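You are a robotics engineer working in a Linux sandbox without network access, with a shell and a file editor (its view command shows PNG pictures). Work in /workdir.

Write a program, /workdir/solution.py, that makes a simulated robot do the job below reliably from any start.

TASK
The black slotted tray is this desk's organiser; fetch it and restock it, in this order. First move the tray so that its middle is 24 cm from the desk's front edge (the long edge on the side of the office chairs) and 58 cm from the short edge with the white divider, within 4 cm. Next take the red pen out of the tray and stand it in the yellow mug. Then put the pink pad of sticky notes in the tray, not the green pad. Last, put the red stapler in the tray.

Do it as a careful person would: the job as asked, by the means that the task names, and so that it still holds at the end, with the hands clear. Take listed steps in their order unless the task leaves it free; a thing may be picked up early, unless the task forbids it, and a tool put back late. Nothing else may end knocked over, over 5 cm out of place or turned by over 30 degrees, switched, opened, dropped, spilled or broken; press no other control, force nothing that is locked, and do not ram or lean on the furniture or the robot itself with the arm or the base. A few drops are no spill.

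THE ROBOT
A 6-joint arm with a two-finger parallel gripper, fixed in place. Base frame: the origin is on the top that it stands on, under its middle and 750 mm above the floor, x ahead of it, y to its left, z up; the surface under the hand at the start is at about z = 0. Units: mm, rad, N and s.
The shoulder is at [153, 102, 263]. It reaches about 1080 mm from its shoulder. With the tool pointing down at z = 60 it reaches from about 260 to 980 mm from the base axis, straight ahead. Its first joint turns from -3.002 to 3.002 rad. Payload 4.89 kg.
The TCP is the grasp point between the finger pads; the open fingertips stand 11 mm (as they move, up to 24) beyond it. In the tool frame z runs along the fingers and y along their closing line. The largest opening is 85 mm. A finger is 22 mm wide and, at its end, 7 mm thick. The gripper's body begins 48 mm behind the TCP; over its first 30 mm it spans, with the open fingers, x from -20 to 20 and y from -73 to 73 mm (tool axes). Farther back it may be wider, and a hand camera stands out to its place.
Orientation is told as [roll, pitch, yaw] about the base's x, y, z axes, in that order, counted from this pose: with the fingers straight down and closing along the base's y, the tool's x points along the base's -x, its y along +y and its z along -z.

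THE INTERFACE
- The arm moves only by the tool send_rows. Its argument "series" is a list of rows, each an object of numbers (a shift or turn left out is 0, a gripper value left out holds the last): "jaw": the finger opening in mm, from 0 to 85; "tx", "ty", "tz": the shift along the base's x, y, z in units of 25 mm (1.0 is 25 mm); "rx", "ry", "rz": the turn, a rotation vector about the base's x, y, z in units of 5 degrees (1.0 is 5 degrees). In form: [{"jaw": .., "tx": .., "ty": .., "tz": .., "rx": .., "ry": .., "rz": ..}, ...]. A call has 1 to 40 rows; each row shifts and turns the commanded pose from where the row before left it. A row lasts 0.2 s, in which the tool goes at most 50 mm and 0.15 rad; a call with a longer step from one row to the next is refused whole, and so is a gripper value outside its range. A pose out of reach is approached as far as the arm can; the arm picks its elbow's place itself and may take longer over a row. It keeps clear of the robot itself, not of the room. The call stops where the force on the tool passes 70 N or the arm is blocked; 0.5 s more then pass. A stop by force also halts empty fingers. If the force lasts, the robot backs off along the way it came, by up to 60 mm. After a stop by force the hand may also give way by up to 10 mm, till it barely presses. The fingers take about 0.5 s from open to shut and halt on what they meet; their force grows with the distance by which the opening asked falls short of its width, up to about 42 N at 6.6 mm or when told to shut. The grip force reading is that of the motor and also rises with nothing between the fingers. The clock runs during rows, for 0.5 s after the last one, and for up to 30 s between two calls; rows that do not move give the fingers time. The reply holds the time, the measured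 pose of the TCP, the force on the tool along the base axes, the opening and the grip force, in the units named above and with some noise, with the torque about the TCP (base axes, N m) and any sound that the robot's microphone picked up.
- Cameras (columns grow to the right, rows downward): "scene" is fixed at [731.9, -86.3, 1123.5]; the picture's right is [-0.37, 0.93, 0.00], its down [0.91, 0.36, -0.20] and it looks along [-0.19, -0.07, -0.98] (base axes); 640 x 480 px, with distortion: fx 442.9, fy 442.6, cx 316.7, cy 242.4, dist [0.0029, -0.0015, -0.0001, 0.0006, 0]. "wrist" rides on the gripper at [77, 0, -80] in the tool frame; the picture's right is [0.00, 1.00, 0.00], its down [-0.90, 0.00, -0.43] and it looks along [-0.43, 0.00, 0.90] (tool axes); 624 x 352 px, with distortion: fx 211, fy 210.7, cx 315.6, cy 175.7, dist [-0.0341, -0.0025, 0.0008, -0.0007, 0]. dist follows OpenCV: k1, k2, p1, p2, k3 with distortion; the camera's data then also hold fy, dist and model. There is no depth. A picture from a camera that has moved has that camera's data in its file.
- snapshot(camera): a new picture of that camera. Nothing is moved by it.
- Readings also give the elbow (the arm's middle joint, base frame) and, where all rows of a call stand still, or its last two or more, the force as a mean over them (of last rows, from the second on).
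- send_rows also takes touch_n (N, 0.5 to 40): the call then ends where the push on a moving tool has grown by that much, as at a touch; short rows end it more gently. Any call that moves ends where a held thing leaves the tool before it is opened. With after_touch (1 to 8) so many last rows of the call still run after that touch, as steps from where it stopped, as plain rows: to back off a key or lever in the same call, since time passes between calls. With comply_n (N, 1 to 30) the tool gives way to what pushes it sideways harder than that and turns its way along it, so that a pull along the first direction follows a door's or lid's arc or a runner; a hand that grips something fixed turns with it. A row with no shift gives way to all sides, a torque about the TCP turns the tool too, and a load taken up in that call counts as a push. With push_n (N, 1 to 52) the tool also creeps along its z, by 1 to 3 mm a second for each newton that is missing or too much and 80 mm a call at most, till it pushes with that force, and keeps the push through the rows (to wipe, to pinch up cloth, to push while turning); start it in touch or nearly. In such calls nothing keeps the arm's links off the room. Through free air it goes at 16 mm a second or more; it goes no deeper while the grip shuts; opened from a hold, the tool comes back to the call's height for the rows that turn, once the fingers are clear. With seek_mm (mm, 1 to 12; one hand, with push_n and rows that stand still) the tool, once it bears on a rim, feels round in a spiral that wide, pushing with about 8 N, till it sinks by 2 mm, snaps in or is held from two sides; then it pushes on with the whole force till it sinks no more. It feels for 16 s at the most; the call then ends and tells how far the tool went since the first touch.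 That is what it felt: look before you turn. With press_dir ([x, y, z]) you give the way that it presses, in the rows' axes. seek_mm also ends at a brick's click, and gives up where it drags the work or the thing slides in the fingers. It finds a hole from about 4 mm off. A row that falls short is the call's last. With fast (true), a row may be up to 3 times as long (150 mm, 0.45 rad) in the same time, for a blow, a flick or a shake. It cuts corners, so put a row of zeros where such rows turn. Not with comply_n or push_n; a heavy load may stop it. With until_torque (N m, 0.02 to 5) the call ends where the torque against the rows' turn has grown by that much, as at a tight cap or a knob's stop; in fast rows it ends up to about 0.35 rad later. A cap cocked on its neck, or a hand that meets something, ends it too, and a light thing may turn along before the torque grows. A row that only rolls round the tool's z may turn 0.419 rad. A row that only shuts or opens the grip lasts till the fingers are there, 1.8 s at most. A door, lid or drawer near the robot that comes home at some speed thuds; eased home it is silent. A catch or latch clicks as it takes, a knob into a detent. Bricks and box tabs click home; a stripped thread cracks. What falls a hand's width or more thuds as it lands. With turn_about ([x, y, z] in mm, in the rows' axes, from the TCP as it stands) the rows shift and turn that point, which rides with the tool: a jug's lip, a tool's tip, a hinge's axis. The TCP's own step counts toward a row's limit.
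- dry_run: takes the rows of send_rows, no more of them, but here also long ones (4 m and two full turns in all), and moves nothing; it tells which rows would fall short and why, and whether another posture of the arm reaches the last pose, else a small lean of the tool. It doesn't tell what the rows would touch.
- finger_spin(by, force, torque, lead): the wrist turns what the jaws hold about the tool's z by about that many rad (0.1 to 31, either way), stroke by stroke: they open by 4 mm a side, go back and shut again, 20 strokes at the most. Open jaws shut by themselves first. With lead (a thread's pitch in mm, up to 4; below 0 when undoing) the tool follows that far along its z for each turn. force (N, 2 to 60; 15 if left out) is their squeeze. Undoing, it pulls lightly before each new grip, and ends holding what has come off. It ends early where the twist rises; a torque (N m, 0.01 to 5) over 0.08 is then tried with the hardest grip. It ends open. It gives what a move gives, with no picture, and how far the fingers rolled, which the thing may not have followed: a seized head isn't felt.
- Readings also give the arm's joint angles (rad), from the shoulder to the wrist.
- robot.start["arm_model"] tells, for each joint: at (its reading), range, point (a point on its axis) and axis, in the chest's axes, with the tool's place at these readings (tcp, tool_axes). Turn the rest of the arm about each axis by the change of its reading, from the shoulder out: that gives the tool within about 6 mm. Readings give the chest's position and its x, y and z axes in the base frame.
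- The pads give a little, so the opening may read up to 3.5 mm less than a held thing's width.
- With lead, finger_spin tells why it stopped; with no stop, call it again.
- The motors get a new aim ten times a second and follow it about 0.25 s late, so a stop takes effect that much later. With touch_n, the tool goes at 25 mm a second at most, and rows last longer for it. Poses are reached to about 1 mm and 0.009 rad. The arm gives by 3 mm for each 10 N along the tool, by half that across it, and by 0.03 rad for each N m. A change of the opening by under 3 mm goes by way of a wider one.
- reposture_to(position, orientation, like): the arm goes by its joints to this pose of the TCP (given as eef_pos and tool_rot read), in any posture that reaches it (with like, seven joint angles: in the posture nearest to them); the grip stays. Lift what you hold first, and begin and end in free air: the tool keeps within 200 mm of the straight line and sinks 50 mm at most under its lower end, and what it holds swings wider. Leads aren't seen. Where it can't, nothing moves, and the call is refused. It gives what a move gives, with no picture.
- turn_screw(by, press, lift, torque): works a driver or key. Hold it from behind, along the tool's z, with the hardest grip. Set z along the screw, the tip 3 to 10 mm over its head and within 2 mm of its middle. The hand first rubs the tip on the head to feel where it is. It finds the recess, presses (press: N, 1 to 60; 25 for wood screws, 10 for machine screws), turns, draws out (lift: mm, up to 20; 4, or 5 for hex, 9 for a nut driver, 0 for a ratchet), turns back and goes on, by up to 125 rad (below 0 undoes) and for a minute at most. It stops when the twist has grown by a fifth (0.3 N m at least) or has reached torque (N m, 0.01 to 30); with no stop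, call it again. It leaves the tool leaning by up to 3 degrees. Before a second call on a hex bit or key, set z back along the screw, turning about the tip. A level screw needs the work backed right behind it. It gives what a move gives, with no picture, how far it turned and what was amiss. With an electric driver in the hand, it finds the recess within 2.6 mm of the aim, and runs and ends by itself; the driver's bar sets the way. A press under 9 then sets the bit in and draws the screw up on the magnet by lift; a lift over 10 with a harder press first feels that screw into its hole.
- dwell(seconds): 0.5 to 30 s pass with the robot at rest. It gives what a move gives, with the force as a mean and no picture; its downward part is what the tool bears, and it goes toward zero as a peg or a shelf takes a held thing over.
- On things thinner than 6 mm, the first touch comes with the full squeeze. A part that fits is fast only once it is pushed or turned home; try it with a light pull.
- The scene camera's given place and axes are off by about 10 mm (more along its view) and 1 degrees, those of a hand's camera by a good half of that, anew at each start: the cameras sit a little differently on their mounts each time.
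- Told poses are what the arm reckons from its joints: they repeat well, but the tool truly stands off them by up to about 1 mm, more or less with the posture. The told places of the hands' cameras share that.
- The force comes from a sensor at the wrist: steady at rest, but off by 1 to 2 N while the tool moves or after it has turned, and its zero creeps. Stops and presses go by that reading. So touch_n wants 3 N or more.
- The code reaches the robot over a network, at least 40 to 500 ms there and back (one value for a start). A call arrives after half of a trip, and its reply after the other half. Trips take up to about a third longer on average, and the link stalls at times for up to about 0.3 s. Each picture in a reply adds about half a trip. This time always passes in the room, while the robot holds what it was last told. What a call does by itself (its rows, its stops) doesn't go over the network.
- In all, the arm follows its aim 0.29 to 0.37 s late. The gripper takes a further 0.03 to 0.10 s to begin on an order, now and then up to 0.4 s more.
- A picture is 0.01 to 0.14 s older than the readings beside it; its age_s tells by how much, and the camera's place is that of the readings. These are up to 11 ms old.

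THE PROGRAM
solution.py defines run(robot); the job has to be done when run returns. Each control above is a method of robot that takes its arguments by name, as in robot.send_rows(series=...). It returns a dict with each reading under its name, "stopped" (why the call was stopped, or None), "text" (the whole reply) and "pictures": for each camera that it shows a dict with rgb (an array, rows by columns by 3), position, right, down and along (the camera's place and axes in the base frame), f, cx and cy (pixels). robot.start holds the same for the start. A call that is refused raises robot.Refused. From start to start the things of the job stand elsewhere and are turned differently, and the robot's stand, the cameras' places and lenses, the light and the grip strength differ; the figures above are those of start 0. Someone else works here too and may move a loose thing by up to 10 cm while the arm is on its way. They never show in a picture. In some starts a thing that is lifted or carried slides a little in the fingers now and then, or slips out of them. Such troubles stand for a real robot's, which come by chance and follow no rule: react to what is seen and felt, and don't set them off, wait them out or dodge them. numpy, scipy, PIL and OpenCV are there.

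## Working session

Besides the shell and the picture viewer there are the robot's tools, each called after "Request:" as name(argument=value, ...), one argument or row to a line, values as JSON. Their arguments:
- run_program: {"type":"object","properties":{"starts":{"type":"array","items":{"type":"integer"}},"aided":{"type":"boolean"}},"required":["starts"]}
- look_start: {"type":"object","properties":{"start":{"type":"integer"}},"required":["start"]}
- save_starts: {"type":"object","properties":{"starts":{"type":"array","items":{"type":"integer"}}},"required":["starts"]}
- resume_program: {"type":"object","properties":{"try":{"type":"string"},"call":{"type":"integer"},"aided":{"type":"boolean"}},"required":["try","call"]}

Start 0 reads:
time: 0.0
eef_pos: [562.8, -274.2, 383.5]
tool_rot: [0.0, 0.0, 0.0]
ft_force: [0.0, 0.0, 0.0]
ft_torque: [0.0, 0.0, 0.0]
finger_gap: 85.2
grip_force: 0.1
joint angles: [-0.737, 0.162, 0.0, 1.553, 1.717, 1.571, -0.737]
elbow: [115.8, -40.9, 681.9]
chest position: [0.0, 0.3, 263.0]
chest axes: [[1.0, 0.0004, 0.0], [-0.0004, 1.0, 0.0], [0.0, 0.0, 1.0]]
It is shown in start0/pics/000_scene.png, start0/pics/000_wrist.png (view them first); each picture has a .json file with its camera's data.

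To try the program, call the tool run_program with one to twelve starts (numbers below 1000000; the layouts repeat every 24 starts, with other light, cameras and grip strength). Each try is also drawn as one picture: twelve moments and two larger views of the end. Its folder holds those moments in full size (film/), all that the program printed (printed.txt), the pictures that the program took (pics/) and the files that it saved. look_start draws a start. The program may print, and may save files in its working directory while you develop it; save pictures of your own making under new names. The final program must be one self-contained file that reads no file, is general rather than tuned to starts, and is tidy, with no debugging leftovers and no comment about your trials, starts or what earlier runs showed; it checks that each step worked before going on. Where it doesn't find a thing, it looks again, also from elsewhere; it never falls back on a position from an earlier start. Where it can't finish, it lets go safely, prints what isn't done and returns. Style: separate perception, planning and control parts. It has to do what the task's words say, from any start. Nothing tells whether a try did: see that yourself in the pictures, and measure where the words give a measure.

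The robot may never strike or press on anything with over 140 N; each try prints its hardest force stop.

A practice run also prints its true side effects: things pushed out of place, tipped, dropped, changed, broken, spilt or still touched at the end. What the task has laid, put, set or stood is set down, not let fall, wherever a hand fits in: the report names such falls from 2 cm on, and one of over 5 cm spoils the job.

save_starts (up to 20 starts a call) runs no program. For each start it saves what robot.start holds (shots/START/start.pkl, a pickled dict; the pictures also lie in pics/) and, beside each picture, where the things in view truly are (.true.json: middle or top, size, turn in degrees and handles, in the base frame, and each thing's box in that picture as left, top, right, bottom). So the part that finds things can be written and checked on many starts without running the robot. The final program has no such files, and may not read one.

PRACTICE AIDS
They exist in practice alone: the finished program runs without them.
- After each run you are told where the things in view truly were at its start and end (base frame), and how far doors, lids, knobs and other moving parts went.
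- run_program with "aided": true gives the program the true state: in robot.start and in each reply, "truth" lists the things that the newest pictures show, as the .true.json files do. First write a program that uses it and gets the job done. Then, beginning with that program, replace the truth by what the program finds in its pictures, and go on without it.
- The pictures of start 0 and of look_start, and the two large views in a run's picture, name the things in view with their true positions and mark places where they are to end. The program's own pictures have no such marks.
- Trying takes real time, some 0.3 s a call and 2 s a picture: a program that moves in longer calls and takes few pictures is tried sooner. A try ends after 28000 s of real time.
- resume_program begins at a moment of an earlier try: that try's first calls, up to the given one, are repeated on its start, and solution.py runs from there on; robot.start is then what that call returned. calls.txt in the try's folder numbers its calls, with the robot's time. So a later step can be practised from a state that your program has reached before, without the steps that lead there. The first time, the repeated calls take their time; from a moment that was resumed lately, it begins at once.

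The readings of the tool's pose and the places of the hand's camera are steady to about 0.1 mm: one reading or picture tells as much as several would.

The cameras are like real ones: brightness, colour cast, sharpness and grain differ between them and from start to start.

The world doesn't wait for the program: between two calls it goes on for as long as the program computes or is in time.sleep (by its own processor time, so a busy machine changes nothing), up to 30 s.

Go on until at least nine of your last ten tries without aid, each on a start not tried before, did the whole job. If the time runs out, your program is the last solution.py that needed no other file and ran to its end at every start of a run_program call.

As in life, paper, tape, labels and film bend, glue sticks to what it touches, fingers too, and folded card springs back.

```bash
cd /workdir; ls -laR . | head -50; cat start0/pics/*.json; nproc; free -g; python3 -c "import cv2, numpy, scipy; print(cv2.__version__, numpy.__version__, scipy.__version__)"; python3 --version; pip list 2>/dev/null
```

```text
.:
total 16
drwxr-xr-x  4 agent agent 4096 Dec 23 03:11 .
drwxr-xr-x 22 root  root  4096 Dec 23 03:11 ..
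drwxr-xr-x  2 agent agent 4096 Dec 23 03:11 pics
drwxr-xr-x  3 agent agent 4096 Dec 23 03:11 start0

./pics:
total 8
drwxr-xr-x 2 agent agent 4096 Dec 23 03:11 .
drwxr-xr-x 4 agent agent 4096 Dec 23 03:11 ..

./start0:
total 12
drwxr-xr-x 3 agent agent 4096 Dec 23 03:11 .
drwxr-xr-x 4 agent agent 4096 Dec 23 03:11 ..
drwxr-xr-x 2 agent agent 4096 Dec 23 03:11 pics

./start0/pics:
total 632
drwxr-xr-x 2 agent agent   4096 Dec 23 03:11 .
drwxr-xr-x 3 agent agent   4096 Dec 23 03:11 ..
-rw-r--r-- 1 agent agent    275 Jan  1  1970 000_scene.json
-rw-r--r-- 1 agent agent 362656 Jan  1  1970 000_scene.png
-rw-r--r-- 1 agent agent    274 Jan  1  1970 000_wrist.json
-rw-r--r-- 1 agent agent 263106 Jan  1  1970 000_wrist.png
{"position": [731.9, -86.3, 1123.5], "right": [-0.3672, 0.9301, 0.0], "down": [0.9108, 0.3595, -0.2031], "along": [-0.1889, -0.0746, -0.9792], "f": 442.9, "cx": 316.7, "cy": 242.4, "fy": 442.6, "dist": [0.0029, -0.0015, -0.0001, 0.0006, 0], "model": "radial", "age_s": 0.039}{"position": [486.1, -273.8, 463.3], "right": [-0.0025, 1.0, -0.0017], "down": [0.9026, 0.003, 0.4303], "along": [0.4303, -0.0004, -0.9026], "f": 211.0, "cx": 315.6, "cy": 175.7, "fy": 210.7, "dist": [-0.0341, -0.0025, 0.0008, -0.0007, 0], "model": "radial", "age_s": 0.034}2
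               total        used        free      shared  buff/cache   available
Mem:               3           0           3           0           0           3
Swap:              0           0           0
4.12.0 2.3.5 1.16.1
Python 3.13.15
```

View /workdir/start0/pics/000_scene.png

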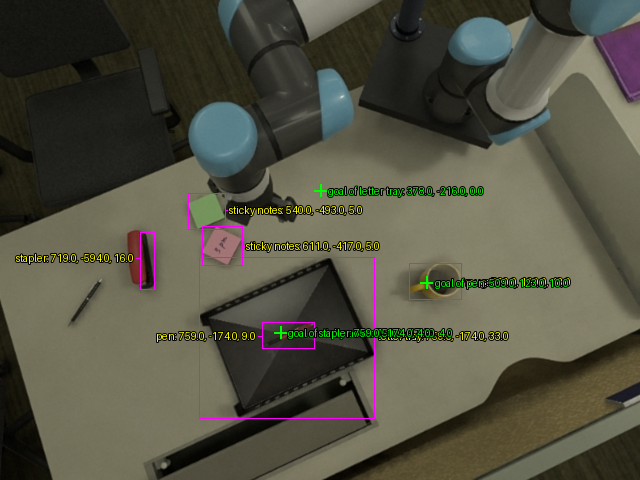

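View /workdir/start0/pics/000_wrist.png

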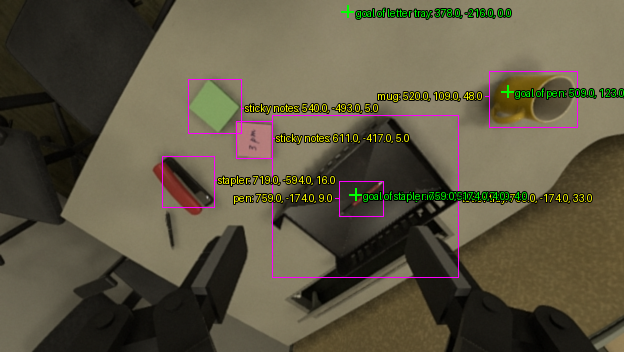

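Request:
save_starts(
  starts=[0,1,2,3,4,5,6,7,8,9,10,11,12,13,14,15,16,17,18,19],
)

```text
shots/0: start.pkl, pics/000_scene.true.json, pics/000_wrist.true.json
shots/1: start.pkl, pics/000_scene.true.json, pics/000_wrist.true.json
shots/2: start.pkl, pics/000_scene.true.json, pics/000_wrist.true.json
shots/3: start.pkl, pics/000_scene.true.json, pics/000_wrist.true.json
shots/4: start.pkl, pics/000_scene.true.json, pics/000_wrist.true.json
shots/5: start.pkl, pics/000_scene.true.json, pics/000_wrist.true.json
shots/6: start.pkl, pics/000_scene.true.json, pics/000_wrist.true.json
shots/7: start.pkl, pics/000_scene.true.json, pics/000_wrist.true.json
shots/8: start.pkl, pics/000_scene.true.json, pics/000_wrist.true.json
shots/9: start.pkl, pics/000_scene.true.json, pics/000_wrist.true.json
shots/10: start.pkl, pics/000_scene.true.json, pics/000_wrist.true.json
shots/11: start.pkl, pics/000_scene.true.json, pics/000_wrist.true.json
shots/12: start.pkl, pics/000_scene.true.json, pics/000_wrist.true.json
shots/13: start.pkl, pics/000_scene.true.json, pics/000_wrist.true.json
shots/14: start.pkl, pics/000_scene.true.json, pics/000_wrist.true.json
shots/15: start.pkl, pics/000_scene.true.json, pics/000_wrist.true.json
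shots/16: start.pkl, pics/000_scene.true.json, pics/000_wrist.true.json
shots/17: start.pkl, pics/000_scene.true.json, pics/000_wrist.true.json
shots/18: start.pkl, pics/000_scene.true.json, pics/000_wrist.true.json
shots/19: start.pkl, pics/000_scene.true.json, pics/000_wrist.true.json
```

Request:
save_starts(
  starts=[20,21,22,23,24,25,26,27,28,29,30,31,32,33,34,35,36,37,38,39],
)

```text
shots/20: start.pkl, pics/000_scene.true.json, pics/000_wrist.true.json
shots/21: start.pkl, pics/000_scene.true.json, pics/000_wrist.true.json
shots/22: start.pkl, pics/000_scene.true.json, pics/000_wrist.true.json
shots/23: start.pkl, pics/000_scene.true.json, pics/000_wrist.true.json
shots/24: start.pkl, pics/000_scene.true.json, pics/000_wrist.true.json
shots/25: start.pkl, pics/000_scene.true.json, pics/000_wrist.true.json
shots/26: start.pkl, pics/000_scene.true.json, pics/000_wrist.true.json
shots/27: start.pkl, pics/000_scene.true.json, pics/000_wrist.true.json
shots/28: start.pkl, pics/000_scene.true.json, pics/000_wrist.true.json
shots/29: start.pkl, pics/000_scene.true.json, pics/000_wrist.true.json
shots/30: start.pkl, pics/000_scene.true.json, pics/000_wrist.true.json
shots/31: start.pkl, pics/000_scene.true.json, pics/000_wrist.true.json
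shots/32: start.pkl, pics/000_scene.true.json, pics/000_wrist.true.json
shots/33: start.pkl, pics/000_scene.true.json, pics/000_wrist.true.json
shots/34: start.pkl, pics/000_scene.true.json, pics/000_wrist.true.json
shots/35: start.pkl, pics/000_scene.true.json, pics/000_wrist.true.json
shots/36: start.pkl, pics/000_scene.true.json, pics/000_wrist.true.json
shots/37: start.pkl, pics/000_scene.true.json, pics/000_wrist.true.json
shots/38: start.pkl, pics/000_scene.true.json, pics/000_wrist.true.json
shots/39: start.pkl, pics/000_scene.true.json, pics/000_wrist.true.json
```

```bash
cd /workdir; ls shots/0/pics; cat shots/0/pics/000_scene.true.json; echo; cat shots/1/pics/000_scene.true.json; python3 -c "
import pickle
d=pickle.load(open('shots/0/start.pkl','rb'))
for k,v in d.items():
    if k=='pictures':
        for c,p in v.items():
            print(c,{a:(b if a!='rgb' else b.shape) for a,b in p.items()})
    else: print(k,repr(v))
"
```

```text
000_scene.json
000_scene.png
000_scene.true.json
000_wrist.json
000_wrist.png
000_wrist.true.json
{"time_s": 0.0, "things": [{"name": "letter tray", "centre": [759.0, -174.0, 33.0], "size": [255.0, 345.0, 65.0], "yaw": 45.0, "tilt": 0, "foot_top_z": [0.0, 65.0], "box": [199, 257, 374, 418]}, {"name": "spare desk", "top": [548.0, -258.0, 0.0], "size": [1400.0, 640.0], "yaw": -45.0}, {"name": "pen", "centre": [759.0, -174.0, 9.0], "size": [142.0, 12.0, 10.0], "yaw": -45.0, "tilt": 0, "foot_top_z": [4.0, 14.0], "box": [262, 322, 314, 348]}, {"name": "mug", "centre": [520.0, 109.0, 48.0], "size": [116.0, 78.0, 95.0], "yaw": -52.0, "tilt": 0, "foot_top_z": [0.0, 95.0], "handles": [[553.0, 67.0, 56.0]], "box": [409, 263, 461, 299]}, {"name": "sticky notes", "centre": [611.0, -417.0, 5.0], "size": [76.0, 76.0, 10.0], "yaw": 175.0,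 "tilt": 0, "foot_top_z": [0.0, 10.0], "box": [202, 226, 242, 265]}, {"name": "letter tray", "top": [759.0, -174.0, 4.0], "size": [240.0, 330.0], "yaw": 45.0}, {"name": "stapler", "centre": [719.0, -594.0, 16.0], "size": [150.0, 38.0, 32.0], "yaw": -145.0, "tilt": 0, "foot_top_z": [0.0, 32.0], "box": [140, 232, 154, 289]}, {"name": "sticky notes", "centre": [540.0, -493.0, 5.0], "size": [76.0, 76.0, 10.0], "yaw": -45.0, "tilt": 0, "foot_top_z": [0.0, 10.0], "box": [188, 193, 225, 229]}]}
{"time_s": 0.0, "things": [{"name": "letter tray", "centre": [692.0, -241.0, 33.0], "size": [255.0, 345.0, 65.0], "yaw": 45.0, "tilt": 0, "foot_top_z": [0.0, 65.0], "box": [294, 278, 420, 437]}, {"name": "spare desk", "top": [513.0, -293.0, 0.0], "size": [1400.0, 640.0], "yaw": -45.0}, {"name": "pen", "centre": [692.0, -241.0, 9.0], "size": [142.0, 12.0, 10.0], "yaw": -45.0, "tilt": 0, "foot_top_z": [4.0, 14.0], "box": [352, 327, 364, 381]}, {"name": "mug", "centre": [472.0, 143.0, 48.0], "size": [116.0, 78.0, 95.0], "yaw": 62.0, "tilt": 0, "foot_top_z": [0.0, 95.0], "handles": [[497.0, 190.0, 56.0]], "box": [422, 192, 454, 229]}, {"name": "sticky notes", "centre": [569.0, -657.0, 5.0], "size": [76.0, 76.0, 10.0], "yaw": -95.0, "tilt": 0, "foot_top_z": [0.0, 10.0], "box": [178, 377, 217, 418]}, {"name": "letter tray", "top": [692.0, -241.0, 4.0], "size": [240.0, 330.0], "yaw": 45.0}, {"name": "stapler", "centre": [625.0, -513.0, 16.0], "size": [150.0, 38.0, 32.0], "yaw": -27.0, "tilt": 0, "foot_top_z": [0.0, 32.0], "box": [248, 357, 264, 416]}]}stopped None
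text 'time: 0.0\neef_pos: [562.8, -274.2, 383.5]\ntool_rot: [0.0, 0.0, 0.0]\nft_force: [0.0, 0.0, 0.0]\nft_torque: [0.0, 0.0, 0.0]\nfinger_gap: 85.2\ngrip_force: 0.1\njoint angles: [-0.737, 0.162, 0.0, 1.553, 1.717, 1.571, -0.737]\nelbow: [115.8, -40.9, 681.9]\nchest position: [0.0, 0.3, 263.0]\nchest axes: [[1.0, 0.0004, 0.0], [-0.0004, 1.0, 0.0], [0.0, 0.0, 1.0]]'
time 0.0
eef_pos [562.8, -274.2, 383.5]
tool_rot [0.0, 0.0, 0.0]
ft_force [0.0, 0.0, 0.0]
ft_torque [0.0, 0.0, 0.0]
finger_gap 85.2
grip_force 0.1
joint angles [-0.737, 0.162, 0.0, 1.553, 1.717, 1.571, -0.737]
elbow [115.8, -40.9, 681.9]
chest position [0.0, 0.3, 263.0]
chest axes [[1.0, 0.0004, 0.0], [-0.0004, 1.0, 0.0], [0.0, 0.0, 1.0]]
scene {'position': array([ 731.9,  -86.3, 1123.5]), 'right': array([-0.3672,  0.9301,  0.    ]), 'down': array([ 0.9108,  0.3595, -0.2031]), 'along': array([-0.1889, -0.0746, -0.9792]), 'f': 442.9, 'cx': 316.7, 'cy': 242.4, 'fy': 442.6, 'dist': array([ 0.0029, -0.0015, -0.0001,  0.0006,  0.    ]), 'model': 'radial', 'age_s': 0.039, 'rgb': (480, 640, 3)}
wrist {'position': array([ 486.1, -273.8,  463.3]), 'right': array([-0.0025,  1.    , -0.0017]), 'down': array([0.9026, 0.003 , 0.4303]), 'along': array([ 4.303e-01, -4.000e-04, -9.026e-01]), 'f': 211.0, 'cx': 315.6, 'cy': 175.7, 'fy': 210.7, 'dist': array([-0.0341, -0.0025,  0.0008, -0.0007,  0.    ]), 'model': 'radial', 'age_s': 0.034, 'rgb': (352, 624, 3)}
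arm_model {'at': [-0.73566, 0.16301, 0.0, 1.55422, 1.71775, 1.57062, -0.73566], 'range': [[-2.96706, 2.96706], [-1.65806, 1.95477], [0.0, 0.0], [0.03491, 2.86234], [-1.15192, 4.76475], [-2.96706, 2.96706], [-3.05433, 3.05433]], 'point': [[60.0, 0.0, 0.0], [152.6, 102.3, 0.0], [152.6, 102.3, 0.0], [115.8, -41.1, 419.4], [403.3, -301.3, 362.3], [488.5, -207.2, 362.3], [562.7, -274.3, 262.3]], 'axis': [[0.0, 0.0, 1.0], [0.6711, 0.7414, 0.0], [0.0, 0.0, 0.0], [0.6711, 0.7414, 0.0], [-0.6711, -0.7414, 0.0], [-0.7414, 0.6711, -0.0007], [0.0006, -0.0003, -1.0]], 'slides': [False, False, False, False, False, False, False], 'tcp': [562.8, -274.4, 120.3], 'tool_axes': [[-1.0, 0.0, -0.0006], [0.0, 1.0, -0.0003], [0.0006, -0.0003, -1.0]]}
```

```bash
cd /workdir; mkdir -p tmp; cat > mont.py <<'E'
import pickle,cv2,numpy as np,sys
def load(i): return pickle.load(open(f'shots/{i}/start.pkl','rb'))
for cam in ['scene','wrist']:
  for g in range(4):
    ims=[]
    for i in range(g*6,g*6+6):
        im=load(i)['pictures'][cam]['rgb'][:,:,::-1].copy()
        cv2.putText(im,str(i),(5,25),0,0.9,(0,255,255),2); ims.append(im)
    cv2.imwrite(f'tmp/m_{cam}{g}.png',np.vstack([np.hstack(ims[:3]),np.hstack(ims[3:])]))
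E
python3 mont.py
```

```text
(no output)
```

View /workdir/tmp/m_scene0.png

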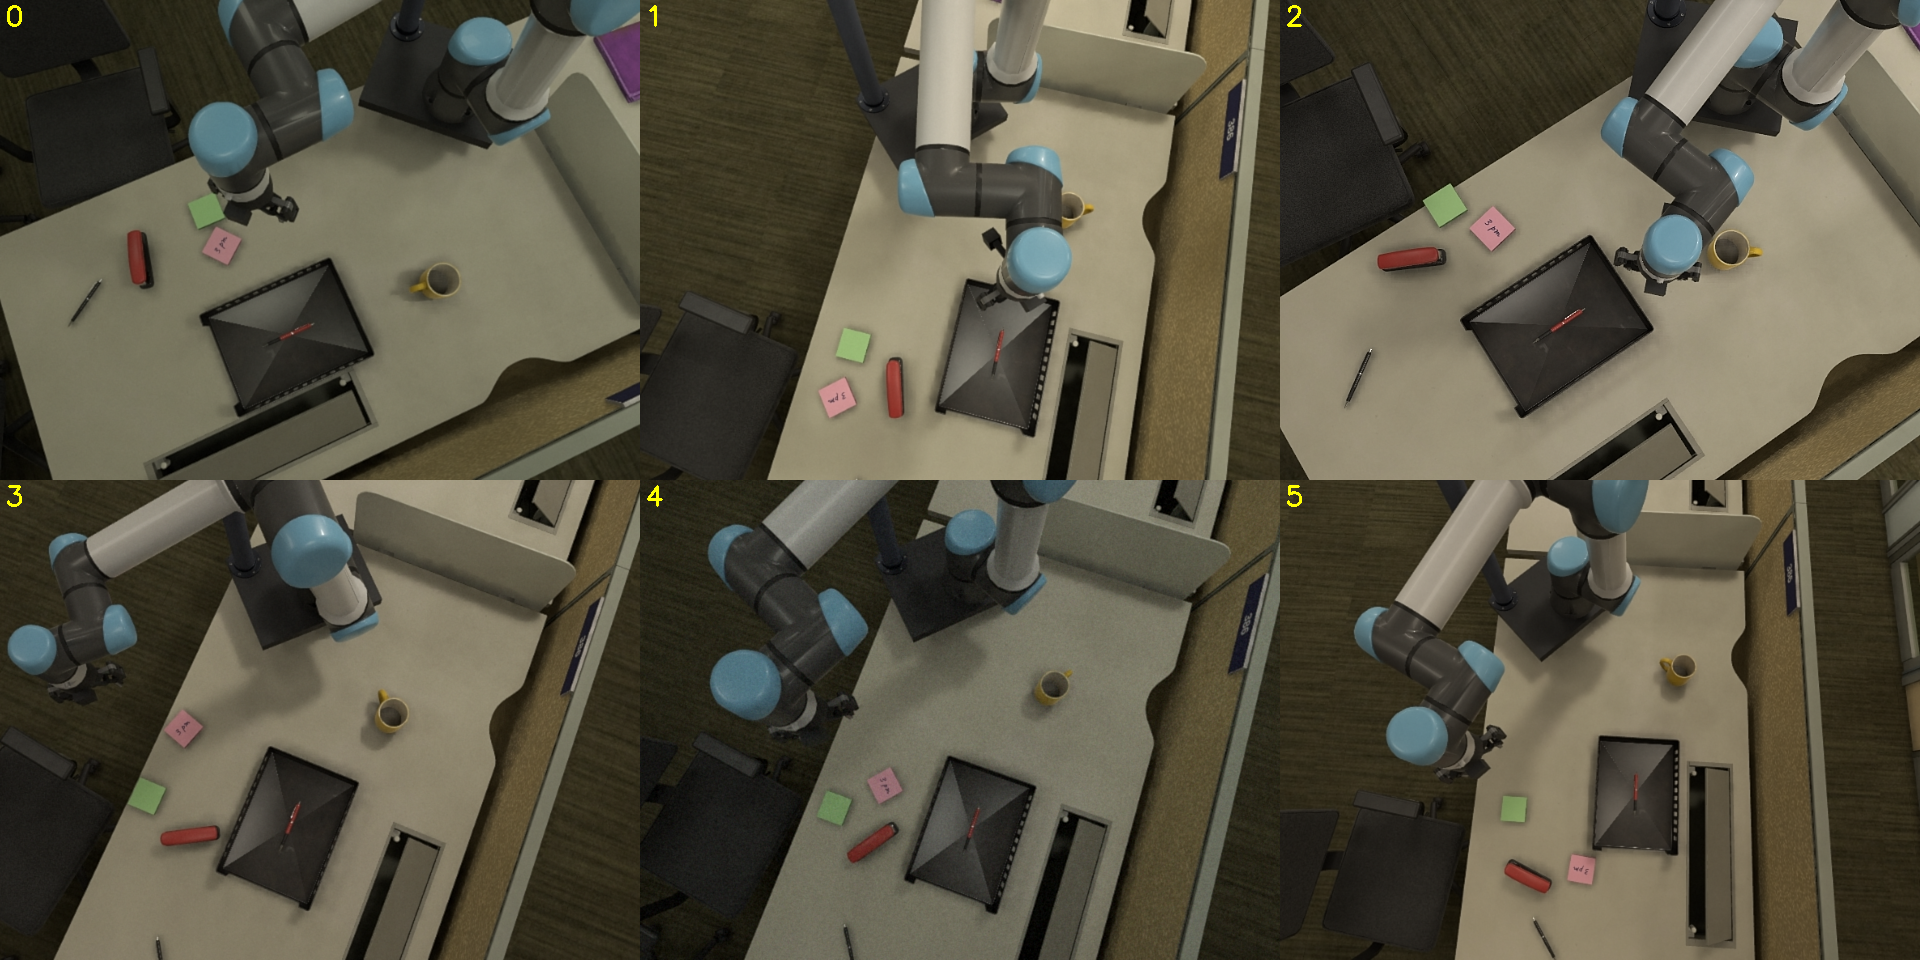

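View /workdir/tmp/m_scene1.png

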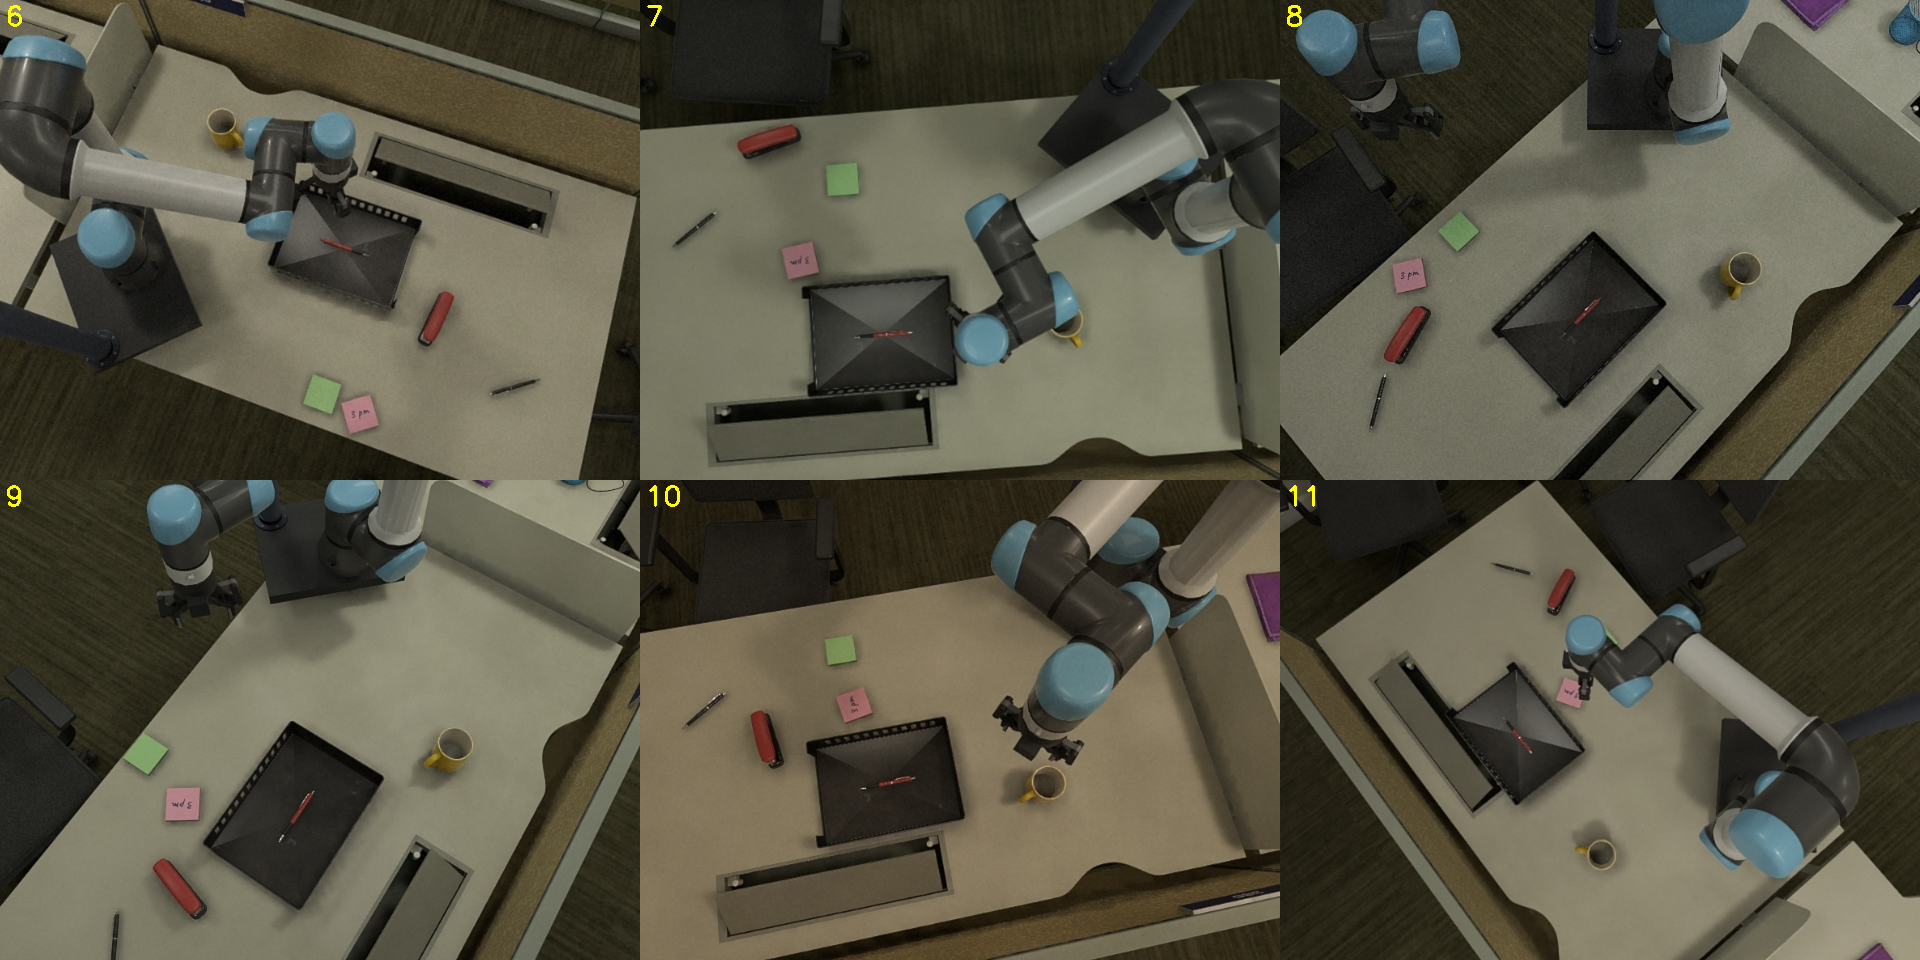

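View /workdir/tmp/m_wrist0.png

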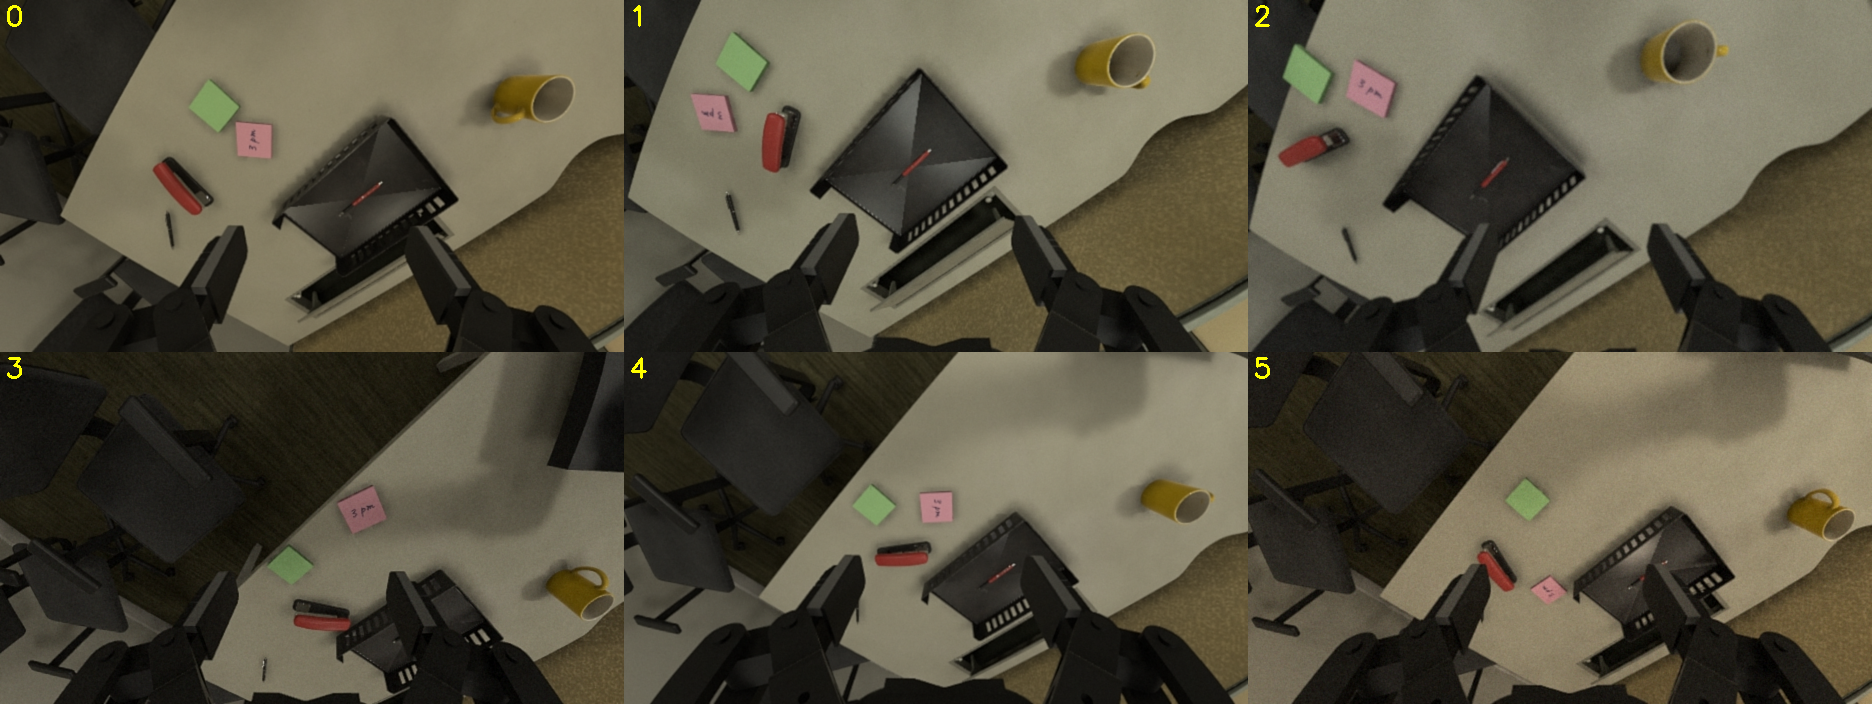

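```bash
cd /workdir; cat > tr.py <<'E'
import json,pickle,numpy as np
for i in range(26):
    T=[]
    for c in ['scene','wrist']:
        for t in json.load(open(f'shots/{i}/pics/000_{c}.true.json'))['things']:
            t.pop('box',None)
            if t not in T: T.append(t)
    d=[t for t in T if t['name']=='spare desk'][0]
    s=pickle.load(open(f'shots/{i}/start.pkl','rb'))
    a=np.radians(d['yaw']); R=np.array([[np.cos(a),np.sin(a)],[-np.sin(a),np.cos(a)]])
    o=np.array(d['top'][:2])
    print(i,'desk',d['top'],d['yaw'],'base',(R@-o).round(),'eef',s['eef_pos'],s['tool_rot'],'cam',s['scene']['position'])
    print('    ',' | '.join(f"{t['name'][:7]} {(R@(np.array(t['centre'][:2])-o)).round().astype(int).tolist()} {(t['yaw']-d['yaw']):.0f}" for t in T if 'centre' in t))
    print('    ',set((t['name'],tuple(t['size'])) for t in T)-(S0 if i else set()))
    if i==0: S0=set((t['name'],tuple(t['size'])) for t in T)
E
python3 tr.py
```

```text
Traceback (most recent call last):
  File "/workdir/tr.py", line 12, in <module>
    print(i,'desk',d['top'],d['yaw'],'base',(R@-o).round(),'eef',s['eef_pos'],s['tool_rot'],'cam',s['scene']['position'])
                                                                                                  ~^^^^^^^^^
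KeyError: 'scene'
```

```bash
cd /workdir; sed -i "s/s\['scene'\]/s['pictures']['scene']/" tr.py; python3 tr.py
```

```text
0 desk [548.0, -258.0, 0.0] -45.0 base [-570. -205.] eef [562.8, -274.2, 383.5] [0.0, 0.0, 0.0] cam [ 731.9  -86.3 1123.5]
     letter  [90, 209] 90 | pen [90, 209] 0 | mug [-279, 240] -7 | sticky  [157, -68] 220 | stapler [359, -117] -100 | sticky  [161, -172] 0
     {('pen', (142.0, 12.0, 10.0)), ('letter tray', (240.0, 330.0)), ('sticky notes', (76.0, 76.0, 10.0)), ('mug', (116.0, 78.0, 95.0)), ('stapler', (150.0, 38.0, 32.0)), ('spare desk', (1400.0, 640.0)), ('letter tray', (255.0, 345.0, 65.0))}
1 desk [513.0, -293.0, 0.0] -45.0 base [-570. -156.] eef [571.9, -177.2, 374.9] [0.002, 0.002, 0.002] cam [ 604.1 -317.4 1167.4]
     letter  [90, 163] 90 | pen [90, 163] 0 | mug [-337, 279] 107 | sticky  [297, -218] -50 | stapler [235, -76] 18
     set()
2 desk [548.0, -258.0, 0.0] -45.0 base [-570. -205.] eef [540.5, -98.4, 342.1] [0.0, 0.0, 0.0] cam [ 690.1 -162.2 1489.4]
     letter  [90, 76] 90 | pen [90, 76] 0 | mug [-331, 158] 142 | sticky  [97, -197] 101 | stapler [288, -235] -27
     set()
3 desk [477.0, -329.0, 0.0] -45.0 base [-570. -105.] eef [179.2, -586.8, 320.2] [0.0, 0.0, 0.002] cam [ 620.6 -265.5 1483.1]Traceback (most recent call last):
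  File "/workdir/tr.py", line 13, in <module>
    print('    ',' | '.join(f"{t['name'][:7]} {(R@(np.array(t['centre'][:2])-o)).round().astype(int).tolist()} {(t['yaw']-d['yaw']):.0f}" for t in T if 'centre' in t))
                 ~~~~~~~~~~^^^^^^^^^^^^^^^^^^^^^^^^^^^^^^^^^^^^^^^^^^^^^^^^^^^^^^^^^^^^^^^^^^^^^^^^^^^^^^^^^^^^^^^^^^^^^^^^^^^^^^^^^^^^^^^^^^^^^^^^^^^^^^^^^^^^^^^^^^^
  File "/workdir/tr.py", line 13, in <genexpr>
    print('    ',' | '.join(f"{t['name'][:7]} {(R@(np.array(t['centre'][:2])-o)).round().astype(int).tolist()} {(t['yaw']-d['yaw']):.0f}" for t in T if 'centre' in t))
                                                                                                                 ~^^^^^^^
KeyError: 'yaw'
```

```bash
cd /workdir; sed -i "s/t\['yaw'\]-d/t.get('yaw',999)-d/" tr.py; python3 tr.py | grep -v 'set()'; cat shots/3/pics/000_scene.true.json
```

```text
0 desk [548.0, -258.0, 0.0] -45.0 base [-570. -205.] eef [562.8, -274.2, 383.5] [0.0, 0.0, 0.0] cam [ 731.9  -86.3 1123.5]
     letter  [90, 209] 90 | pen [90, 209] 0 | mug [-279, 240] -7 | sticky  [157, -68] 220 | stapler [359, -117] -100 | sticky  [161, -172] 0
     {('sticky notes', (76.0, 76.0, 10.0)), ('mug', (116.0, 78.0, 95.0)), ('letter tray', (240.0, 330.0)), ('letter tray', (255.0, 345.0, 65.0)), ('pen', (142.0, 12.0, 10.0)), ('spare desk', (1400.0, 640.0)), ('stapler', (150.0, 38.0, 32.0))}
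1 desk [513.0, -293.0, 0.0] -45.0 base [-570. -156.] eef [571.9, -177.2, 374.9] [0.002, 0.002, 0.002] cam [ 604.1 -317.4 1167.4]
     letter  [90, 163] 90 | pen [90, 163] 0 | mug [-337, 279] 107 | sticky  [297, -218] -50 | stapler [235, -76] 18
2 desk [548.0, -258.0, 0.0] -45.0 base [-570. -205.] eef [540.5, -98.4, 342.1] [0.0, 0.0, 0.0] cam [ 690.1 -162.2 1489.4]
     letter  [90, 76] 90 | pen [90, 76] 0 | mug [-331, 158] 142 | sticky  [97, -197] 101 | stapler [288, -235] -27
3 desk [477.0, -329.0, 0.0] -45.0 base [-570. -105.] eef [179.2, -586.8, 320.2] [0.0, 0.0, 0.002] cam [ 620.6 -265.5 1483.1]
     letter  [90, 91] 90 | pen [90, 91] 0 | mug [-291, 220] 225 | sticky  [-42, -275] 162 | stapler [210, -138] 119 | sticky  [160, -288] 0 | stapler [209, -136] 1044
{"time_s": 0.0, "things": [{"name": "letter tray", "centre": [605.0, -328.0, 33.0], "size": [255.0, 345.0, 65.0], "yaw": 45.0, "tilt": 0, "foot_top_z": [0.0, 65.0], "box": [216, 266, 359, 431]}, {"name": "spare desk", "top": [477.0, -329.0, 0.0], "size": [1400.0, 640.0], "yaw": -45.0}, {"name": "pen", "centre": [605.0, -328.0, 9.0], "size": [142.0, 12.0, 10.0], "yaw": -45.0, "tilt": 0, "foot_top_z": [4.0, 14.0], "box": [279, 321, 301, 371]}, {"name": "mug", "centre": [427.0, 32.0, 48.0], "size": [116.0, 78.0, 95.0], "yaw": 180.0, "tilt": 0, "foot_top_z": [0.0, 95.0], "handles": [[373.0, 32.0, 56.0]], "box": [375, 209, 409, 253]}, {"name": "sticky notes", "centre": [253.0, -494.0, 5.0], "size": [76.0, 76.0, 10.0], "yaw": 117.0, "tilt": 0, "foot_top_z": [0.0, 10.0], "box": [164, 229, 203, 268]}, {"name": "letter tray", "top": [605.0, -328.0, 4.0], "size": [240.0, 330.0], "yaw": 45.0}, {"name": "stapler", "centre": [528.0, -575.0, 16.0], "size": [150.0, 38.0, 32.0], "yaw": 74.0, "tilt": 0, "foot_top_z": [0.0, 32.0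], "box": [165, 345, 220, 366]}, {"name": "sticky notes", "centre": [386.0, -646.0, 5.0], "size": [76.0, 76.0, 10.0], "yaw": -45.0, "tilt": 0, "foot_top_z": [0.0, 10.0], "box": [127, 297, 167, 335]}, {"name": "stapler arm", "centre": [529.0, -573.0, 41.0], "handles": [[518.0, -613.0, 56.0]], "moves": "turns", "axis": [0.96, -0.27, 0.0], "pivot": [544.0, -518.0, 24.0], "now": -0.0, "shut_open": [0.0, 9.0], "box": [160, 346, 217, 365]}]}Traceback (most recent call last):
  File "/workdir/tr.py", line 14, in <module>
    print('    ',set((t['name'],tuple(t['size'])) for t in T)-(S0 if i else set()))
                 ~~~^^^^^^^^^^^^^^^^^^^^^^^^^^^^^^^^^^^^^^^^^
  File "/workdir/tr.py", line 14, in <genexpr>
    print('    ',set((t['name'],tuple(t['size'])) for t in T)-(S0 if i else set()))
                                      ~^^^^^^^^
KeyError: 'size'
```

```bash
cd /workdir; sed -i "s/tuple(t\['size'\])/tuple(t.get('size',()))/g; s/if 'centre' in t/if 'centre' in t and 'size' in t/; s/,'cam',s\['pictures'\]\['scene'\]\['position'\]//;s/,s\['tool_rot'\]//" tr.py; python3 tr.py | grep -v 'set()' | grep -v "stapler arm"
```

```text
0 desk [548.0, -258.0, 0.0] -45.0 base [-570. -205.] eef [562.8, -274.2, 383.5]
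     letter  [90, 209] 90 | pen [90, 209] 0 | mug [-279, 240] -7 | sticky  [157, -68] 220 | stapler [359, -117] -100 | sticky  [161, -172] 0
     {('letter tray', (240.0, 330.0)), ('sticky notes', (76.0, 76.0, 10.0)), ('pen', (142.0, 12.0, 10.0)), ('stapler', (150.0, 38.0, 32.0)), ('letter tray', (255.0, 345.0, 65.0)), ('mug', (116.0, 78.0, 95.0)), ('spare desk', (1400.0, 640.0))}
1 desk [513.0, -293.0, 0.0] -45.0 base [-570. -156.] eef [571.9, -177.2, 374.9]
     letter  [90, 163] 90 | pen [90, 163] 0 | mug [-337, 279] 107 | sticky  [297, -218] -50 | stapler [235, -76] 18
2 desk [548.0, -258.0, 0.0] -45.0 base [-570. -205.] eef [540.5, -98.4, 342.1]
     letter  [90, 76] 90 | pen [90, 76] 0 | mug [-331, 158] 142 | sticky  [97, -197] 101 | stapler [288, -235] -27
3 desk [477.0, -329.0, 0.0] -45.0 base [-570. -105.] eef [179.2, -586.8, 320.2]
     letter  [90, 91] 90 | pen [90, 91] 0 | mug [-291, 220] 225 | sticky  [-42, -275] 162 | stapler [210, -138] 119 | sticky  [160, -288] 0
4 desk [513.0, -293.0, 0.0] -45.0 base [-570. -156.] eef [361.2, -449.5, 410.3]
     letter  [129, 124] 90 | pen [129, 124] 0 | mug [-332, 218] 150 | sticky  [94, -145] 48 | stapler [247, -117] -36
5 desk [477.0, -329.0, 0.0] -45.0 base [-570. -105.] eef [365.7, -497.1, 406.5]
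     letter  [90, 176] 90 | pen [90, 176] 0 | mug [-322, 290] -112 | sticky  [326, 22] -96 | stapler [353, -138] 67 | sticky  [160, -204] 0
6 desk [477.0, -258.0, 0.0] -45.0 base [-520. -155.] eef [538.4, -119.6, 321.5]
     letter  [5, 125] 90 | pen [5, 125] 0 | mug [-406, 320] -24 | sticky  [180, -269] 35 | stapler [291, 23] 81
7 desk [513.0, -293.0, 0.0] -45.0 base [-570. -156.] eef [566.0, -56.6, 318.7]
     letter  [90, 211] 90 | pen [90, 211] 0 | mug [-342, 223] 117 | sticky  [274, 21] 9 | stapler [330, -274] 196
8 desk [513.0, -293.0, 0.0] -45.0 base [-570. -156.] eef [296.9, -542.5, 367.4]
     letter  [36, 125] 90 | pen [36, 125] 0 | mug [-305, 330] 27 | sticky  [272, -257] 149 | stapler [367, -142] 199 | sticky  [107, -255] 0
9 desk [548.0, -258.0, 0.0] -45.0 base [-570. -205.] eef [375.6, -356.1, 414.8]
     letter  [91, 93] 90 | pen [91, 93] 0 | mug [-209, 305] -25 | sticky  [209, -139] -55 | stapler [362, -27] -104
10 desk [548.0, -258.0, 0.0] -45.0 base [-570. -205.] eef [573.3, 53.2, 384.2]
     letter  [90, 203] 90 | pen [90, 203] 0 | mug [-268, 293] 21 | sticky  [144, -15] -80 | stapler [371, 38] -78
11 desk [513.0, -223.0, 0.0] -45.0 base [-520. -205.] eef [539.9, -241.3, 325.3]
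     letter  [90, 237] 90 | pen [90, 237] 0 | mug [-322, 269] 40 | sticky  [88, 30] 31 | stapler [361, -145] -63 | sticky  [160, -143] 0
12 desk [513.0, -293.0, 0.0] -45.0 base [-570. -156.] eef [374.5, -441.7, 360.9]
     letter  [62, 124] 90 | pen [62, 124] 0 | mug [-425, 193] 143 | sticky  [321, 10] 222 | stapler [257, -161] -69 | sticky  [132, -255] 0
13 desk [513.0, -293.0, 0.0] -45.0 base [-570. -156.] eef [190.2, -404.2, 306.8]
     letter  [91, 206] 90 | pen [91, 206] 0 | mug [-385, 335] 118 | sticky  [292, -22] 137 | stapler [414, 93] 162
14 desk [513.0, -293.0, 0.0] -45.0 base [-570. -156.] eef [488.8, -70.8, 402.4]
     letter  [90, 74] 90 | pen [90, 74] 0 | mug [-158, 158] 84 | sticky  [202, -122] 82 | stapler [380, -43] -27
15 desk [548.0, -258.0, 0.0] -45.0 base [-570. -205.] eef [596.8, -62.3, 337.0]
     letter  [9, 125] 90 | pen [9, 125] 0 | mug [-252, 131] -98 | sticky  [111, -112] 184 | stapler [307, -18] 146
16 desk [513.0, -293.0, 0.0] -45.0 base [-570. -156.] eef [427.3, 76.9, 407.9]
     letter  [90, 197] 90 | pen [90, 197] 0 | mug [-228, 223] 126 | sticky  [331, -21] 76 | stapler [301, -151] 162
17 desk [513.0, -293.0, 0.0] -45.0 base [-570. -156.] eef [291.5, -442.2, 383.1]
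     letter  [90, 176] 90 | pen [90, 176] 0 | mug [-354, 231] -31 | sticky  [129, -94] 43 | stapler [416, 66] -112 | sticky  [161, -204] 0
18 desk [513.0, -293.0, 0.0] -45.0 base [-570. -156.] eef [445.5, -74.2, 341.3]
     letter  [150, 124] 90 | pen [150, 124] 0 | mug [-364, 240] -52 | sticky  [81, -80] -90 | stapler [491, -221] 168
19 desk [513.0, -293.0, 0.0] -45.0 base [-570. -156.] eef [484.8, -63.1, 377.9]
     letter  [22, 125] 90 | pen [22, 125] 0 | mug [-250, 312] 20 | sticky  [-52, -282] 53 | stapler [366, 0] 144
20 desk [548.0, -258.0, 0.0] -45.0 base [-570. -205.] eef [374.9, -224.1, 352.3]
     letter  [40, 125] 90 | pen [40, 125] 0 | mug [-419, 72] 66 | sticky  [222, -269] 163 | stapler [359, -31] 132
21 desk [513.0, -223.0, 0.0] -45.0 base [-520. -205.] eef [572.0, 174.4, 379.8]
     letter  [90, 250] 90 | pen [90, 250] 0 | mug [-280, 127] -69 | sticky  [337, 120] -6 | stapler [290, -58] 15
22 desk [513.0, -293.0, 0.0] -45.0 base [-570. -156.] eef [539.9, -45.9, 325.7]
     letter  [90, 210] 90 | pen [90, 210] 0 | mug [-306, 312] -67 | sticky  [141, -57] -60 | stapler [342, -126] -134
23 desk [548.0, -258.0, 0.0] -45.0 base [-570. -205.] eef [374.1, -223.8, 356.3]
     letter  [90, 175] 90 | pen [90, 175] 0 | mug [-313, 224] 2 | sticky  [366, 19] -81 | stapler [391, -234] 23
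24 desk [548.0, -258.0, 0.0] -45.0 base [-570. -205.] eef [595.1, 242.6, 349.2]
     letter  [91, 208] 90 | pen [91, 208] 0 | mug [-279, 240] -7 | sticky  [157, -68] 220 | stapler [358, -117] -100
25 desk [513.0, -293.0, 0.0] -45.0 base [-570. -156.] eef [525.4, -196.0, 373.7]
     letter  [90, 163] 90 | pen [90, 163] 0 | mug [-337, 279] 107 | sticky  [297, -218] -50 | stapler [235, -76] 18
```

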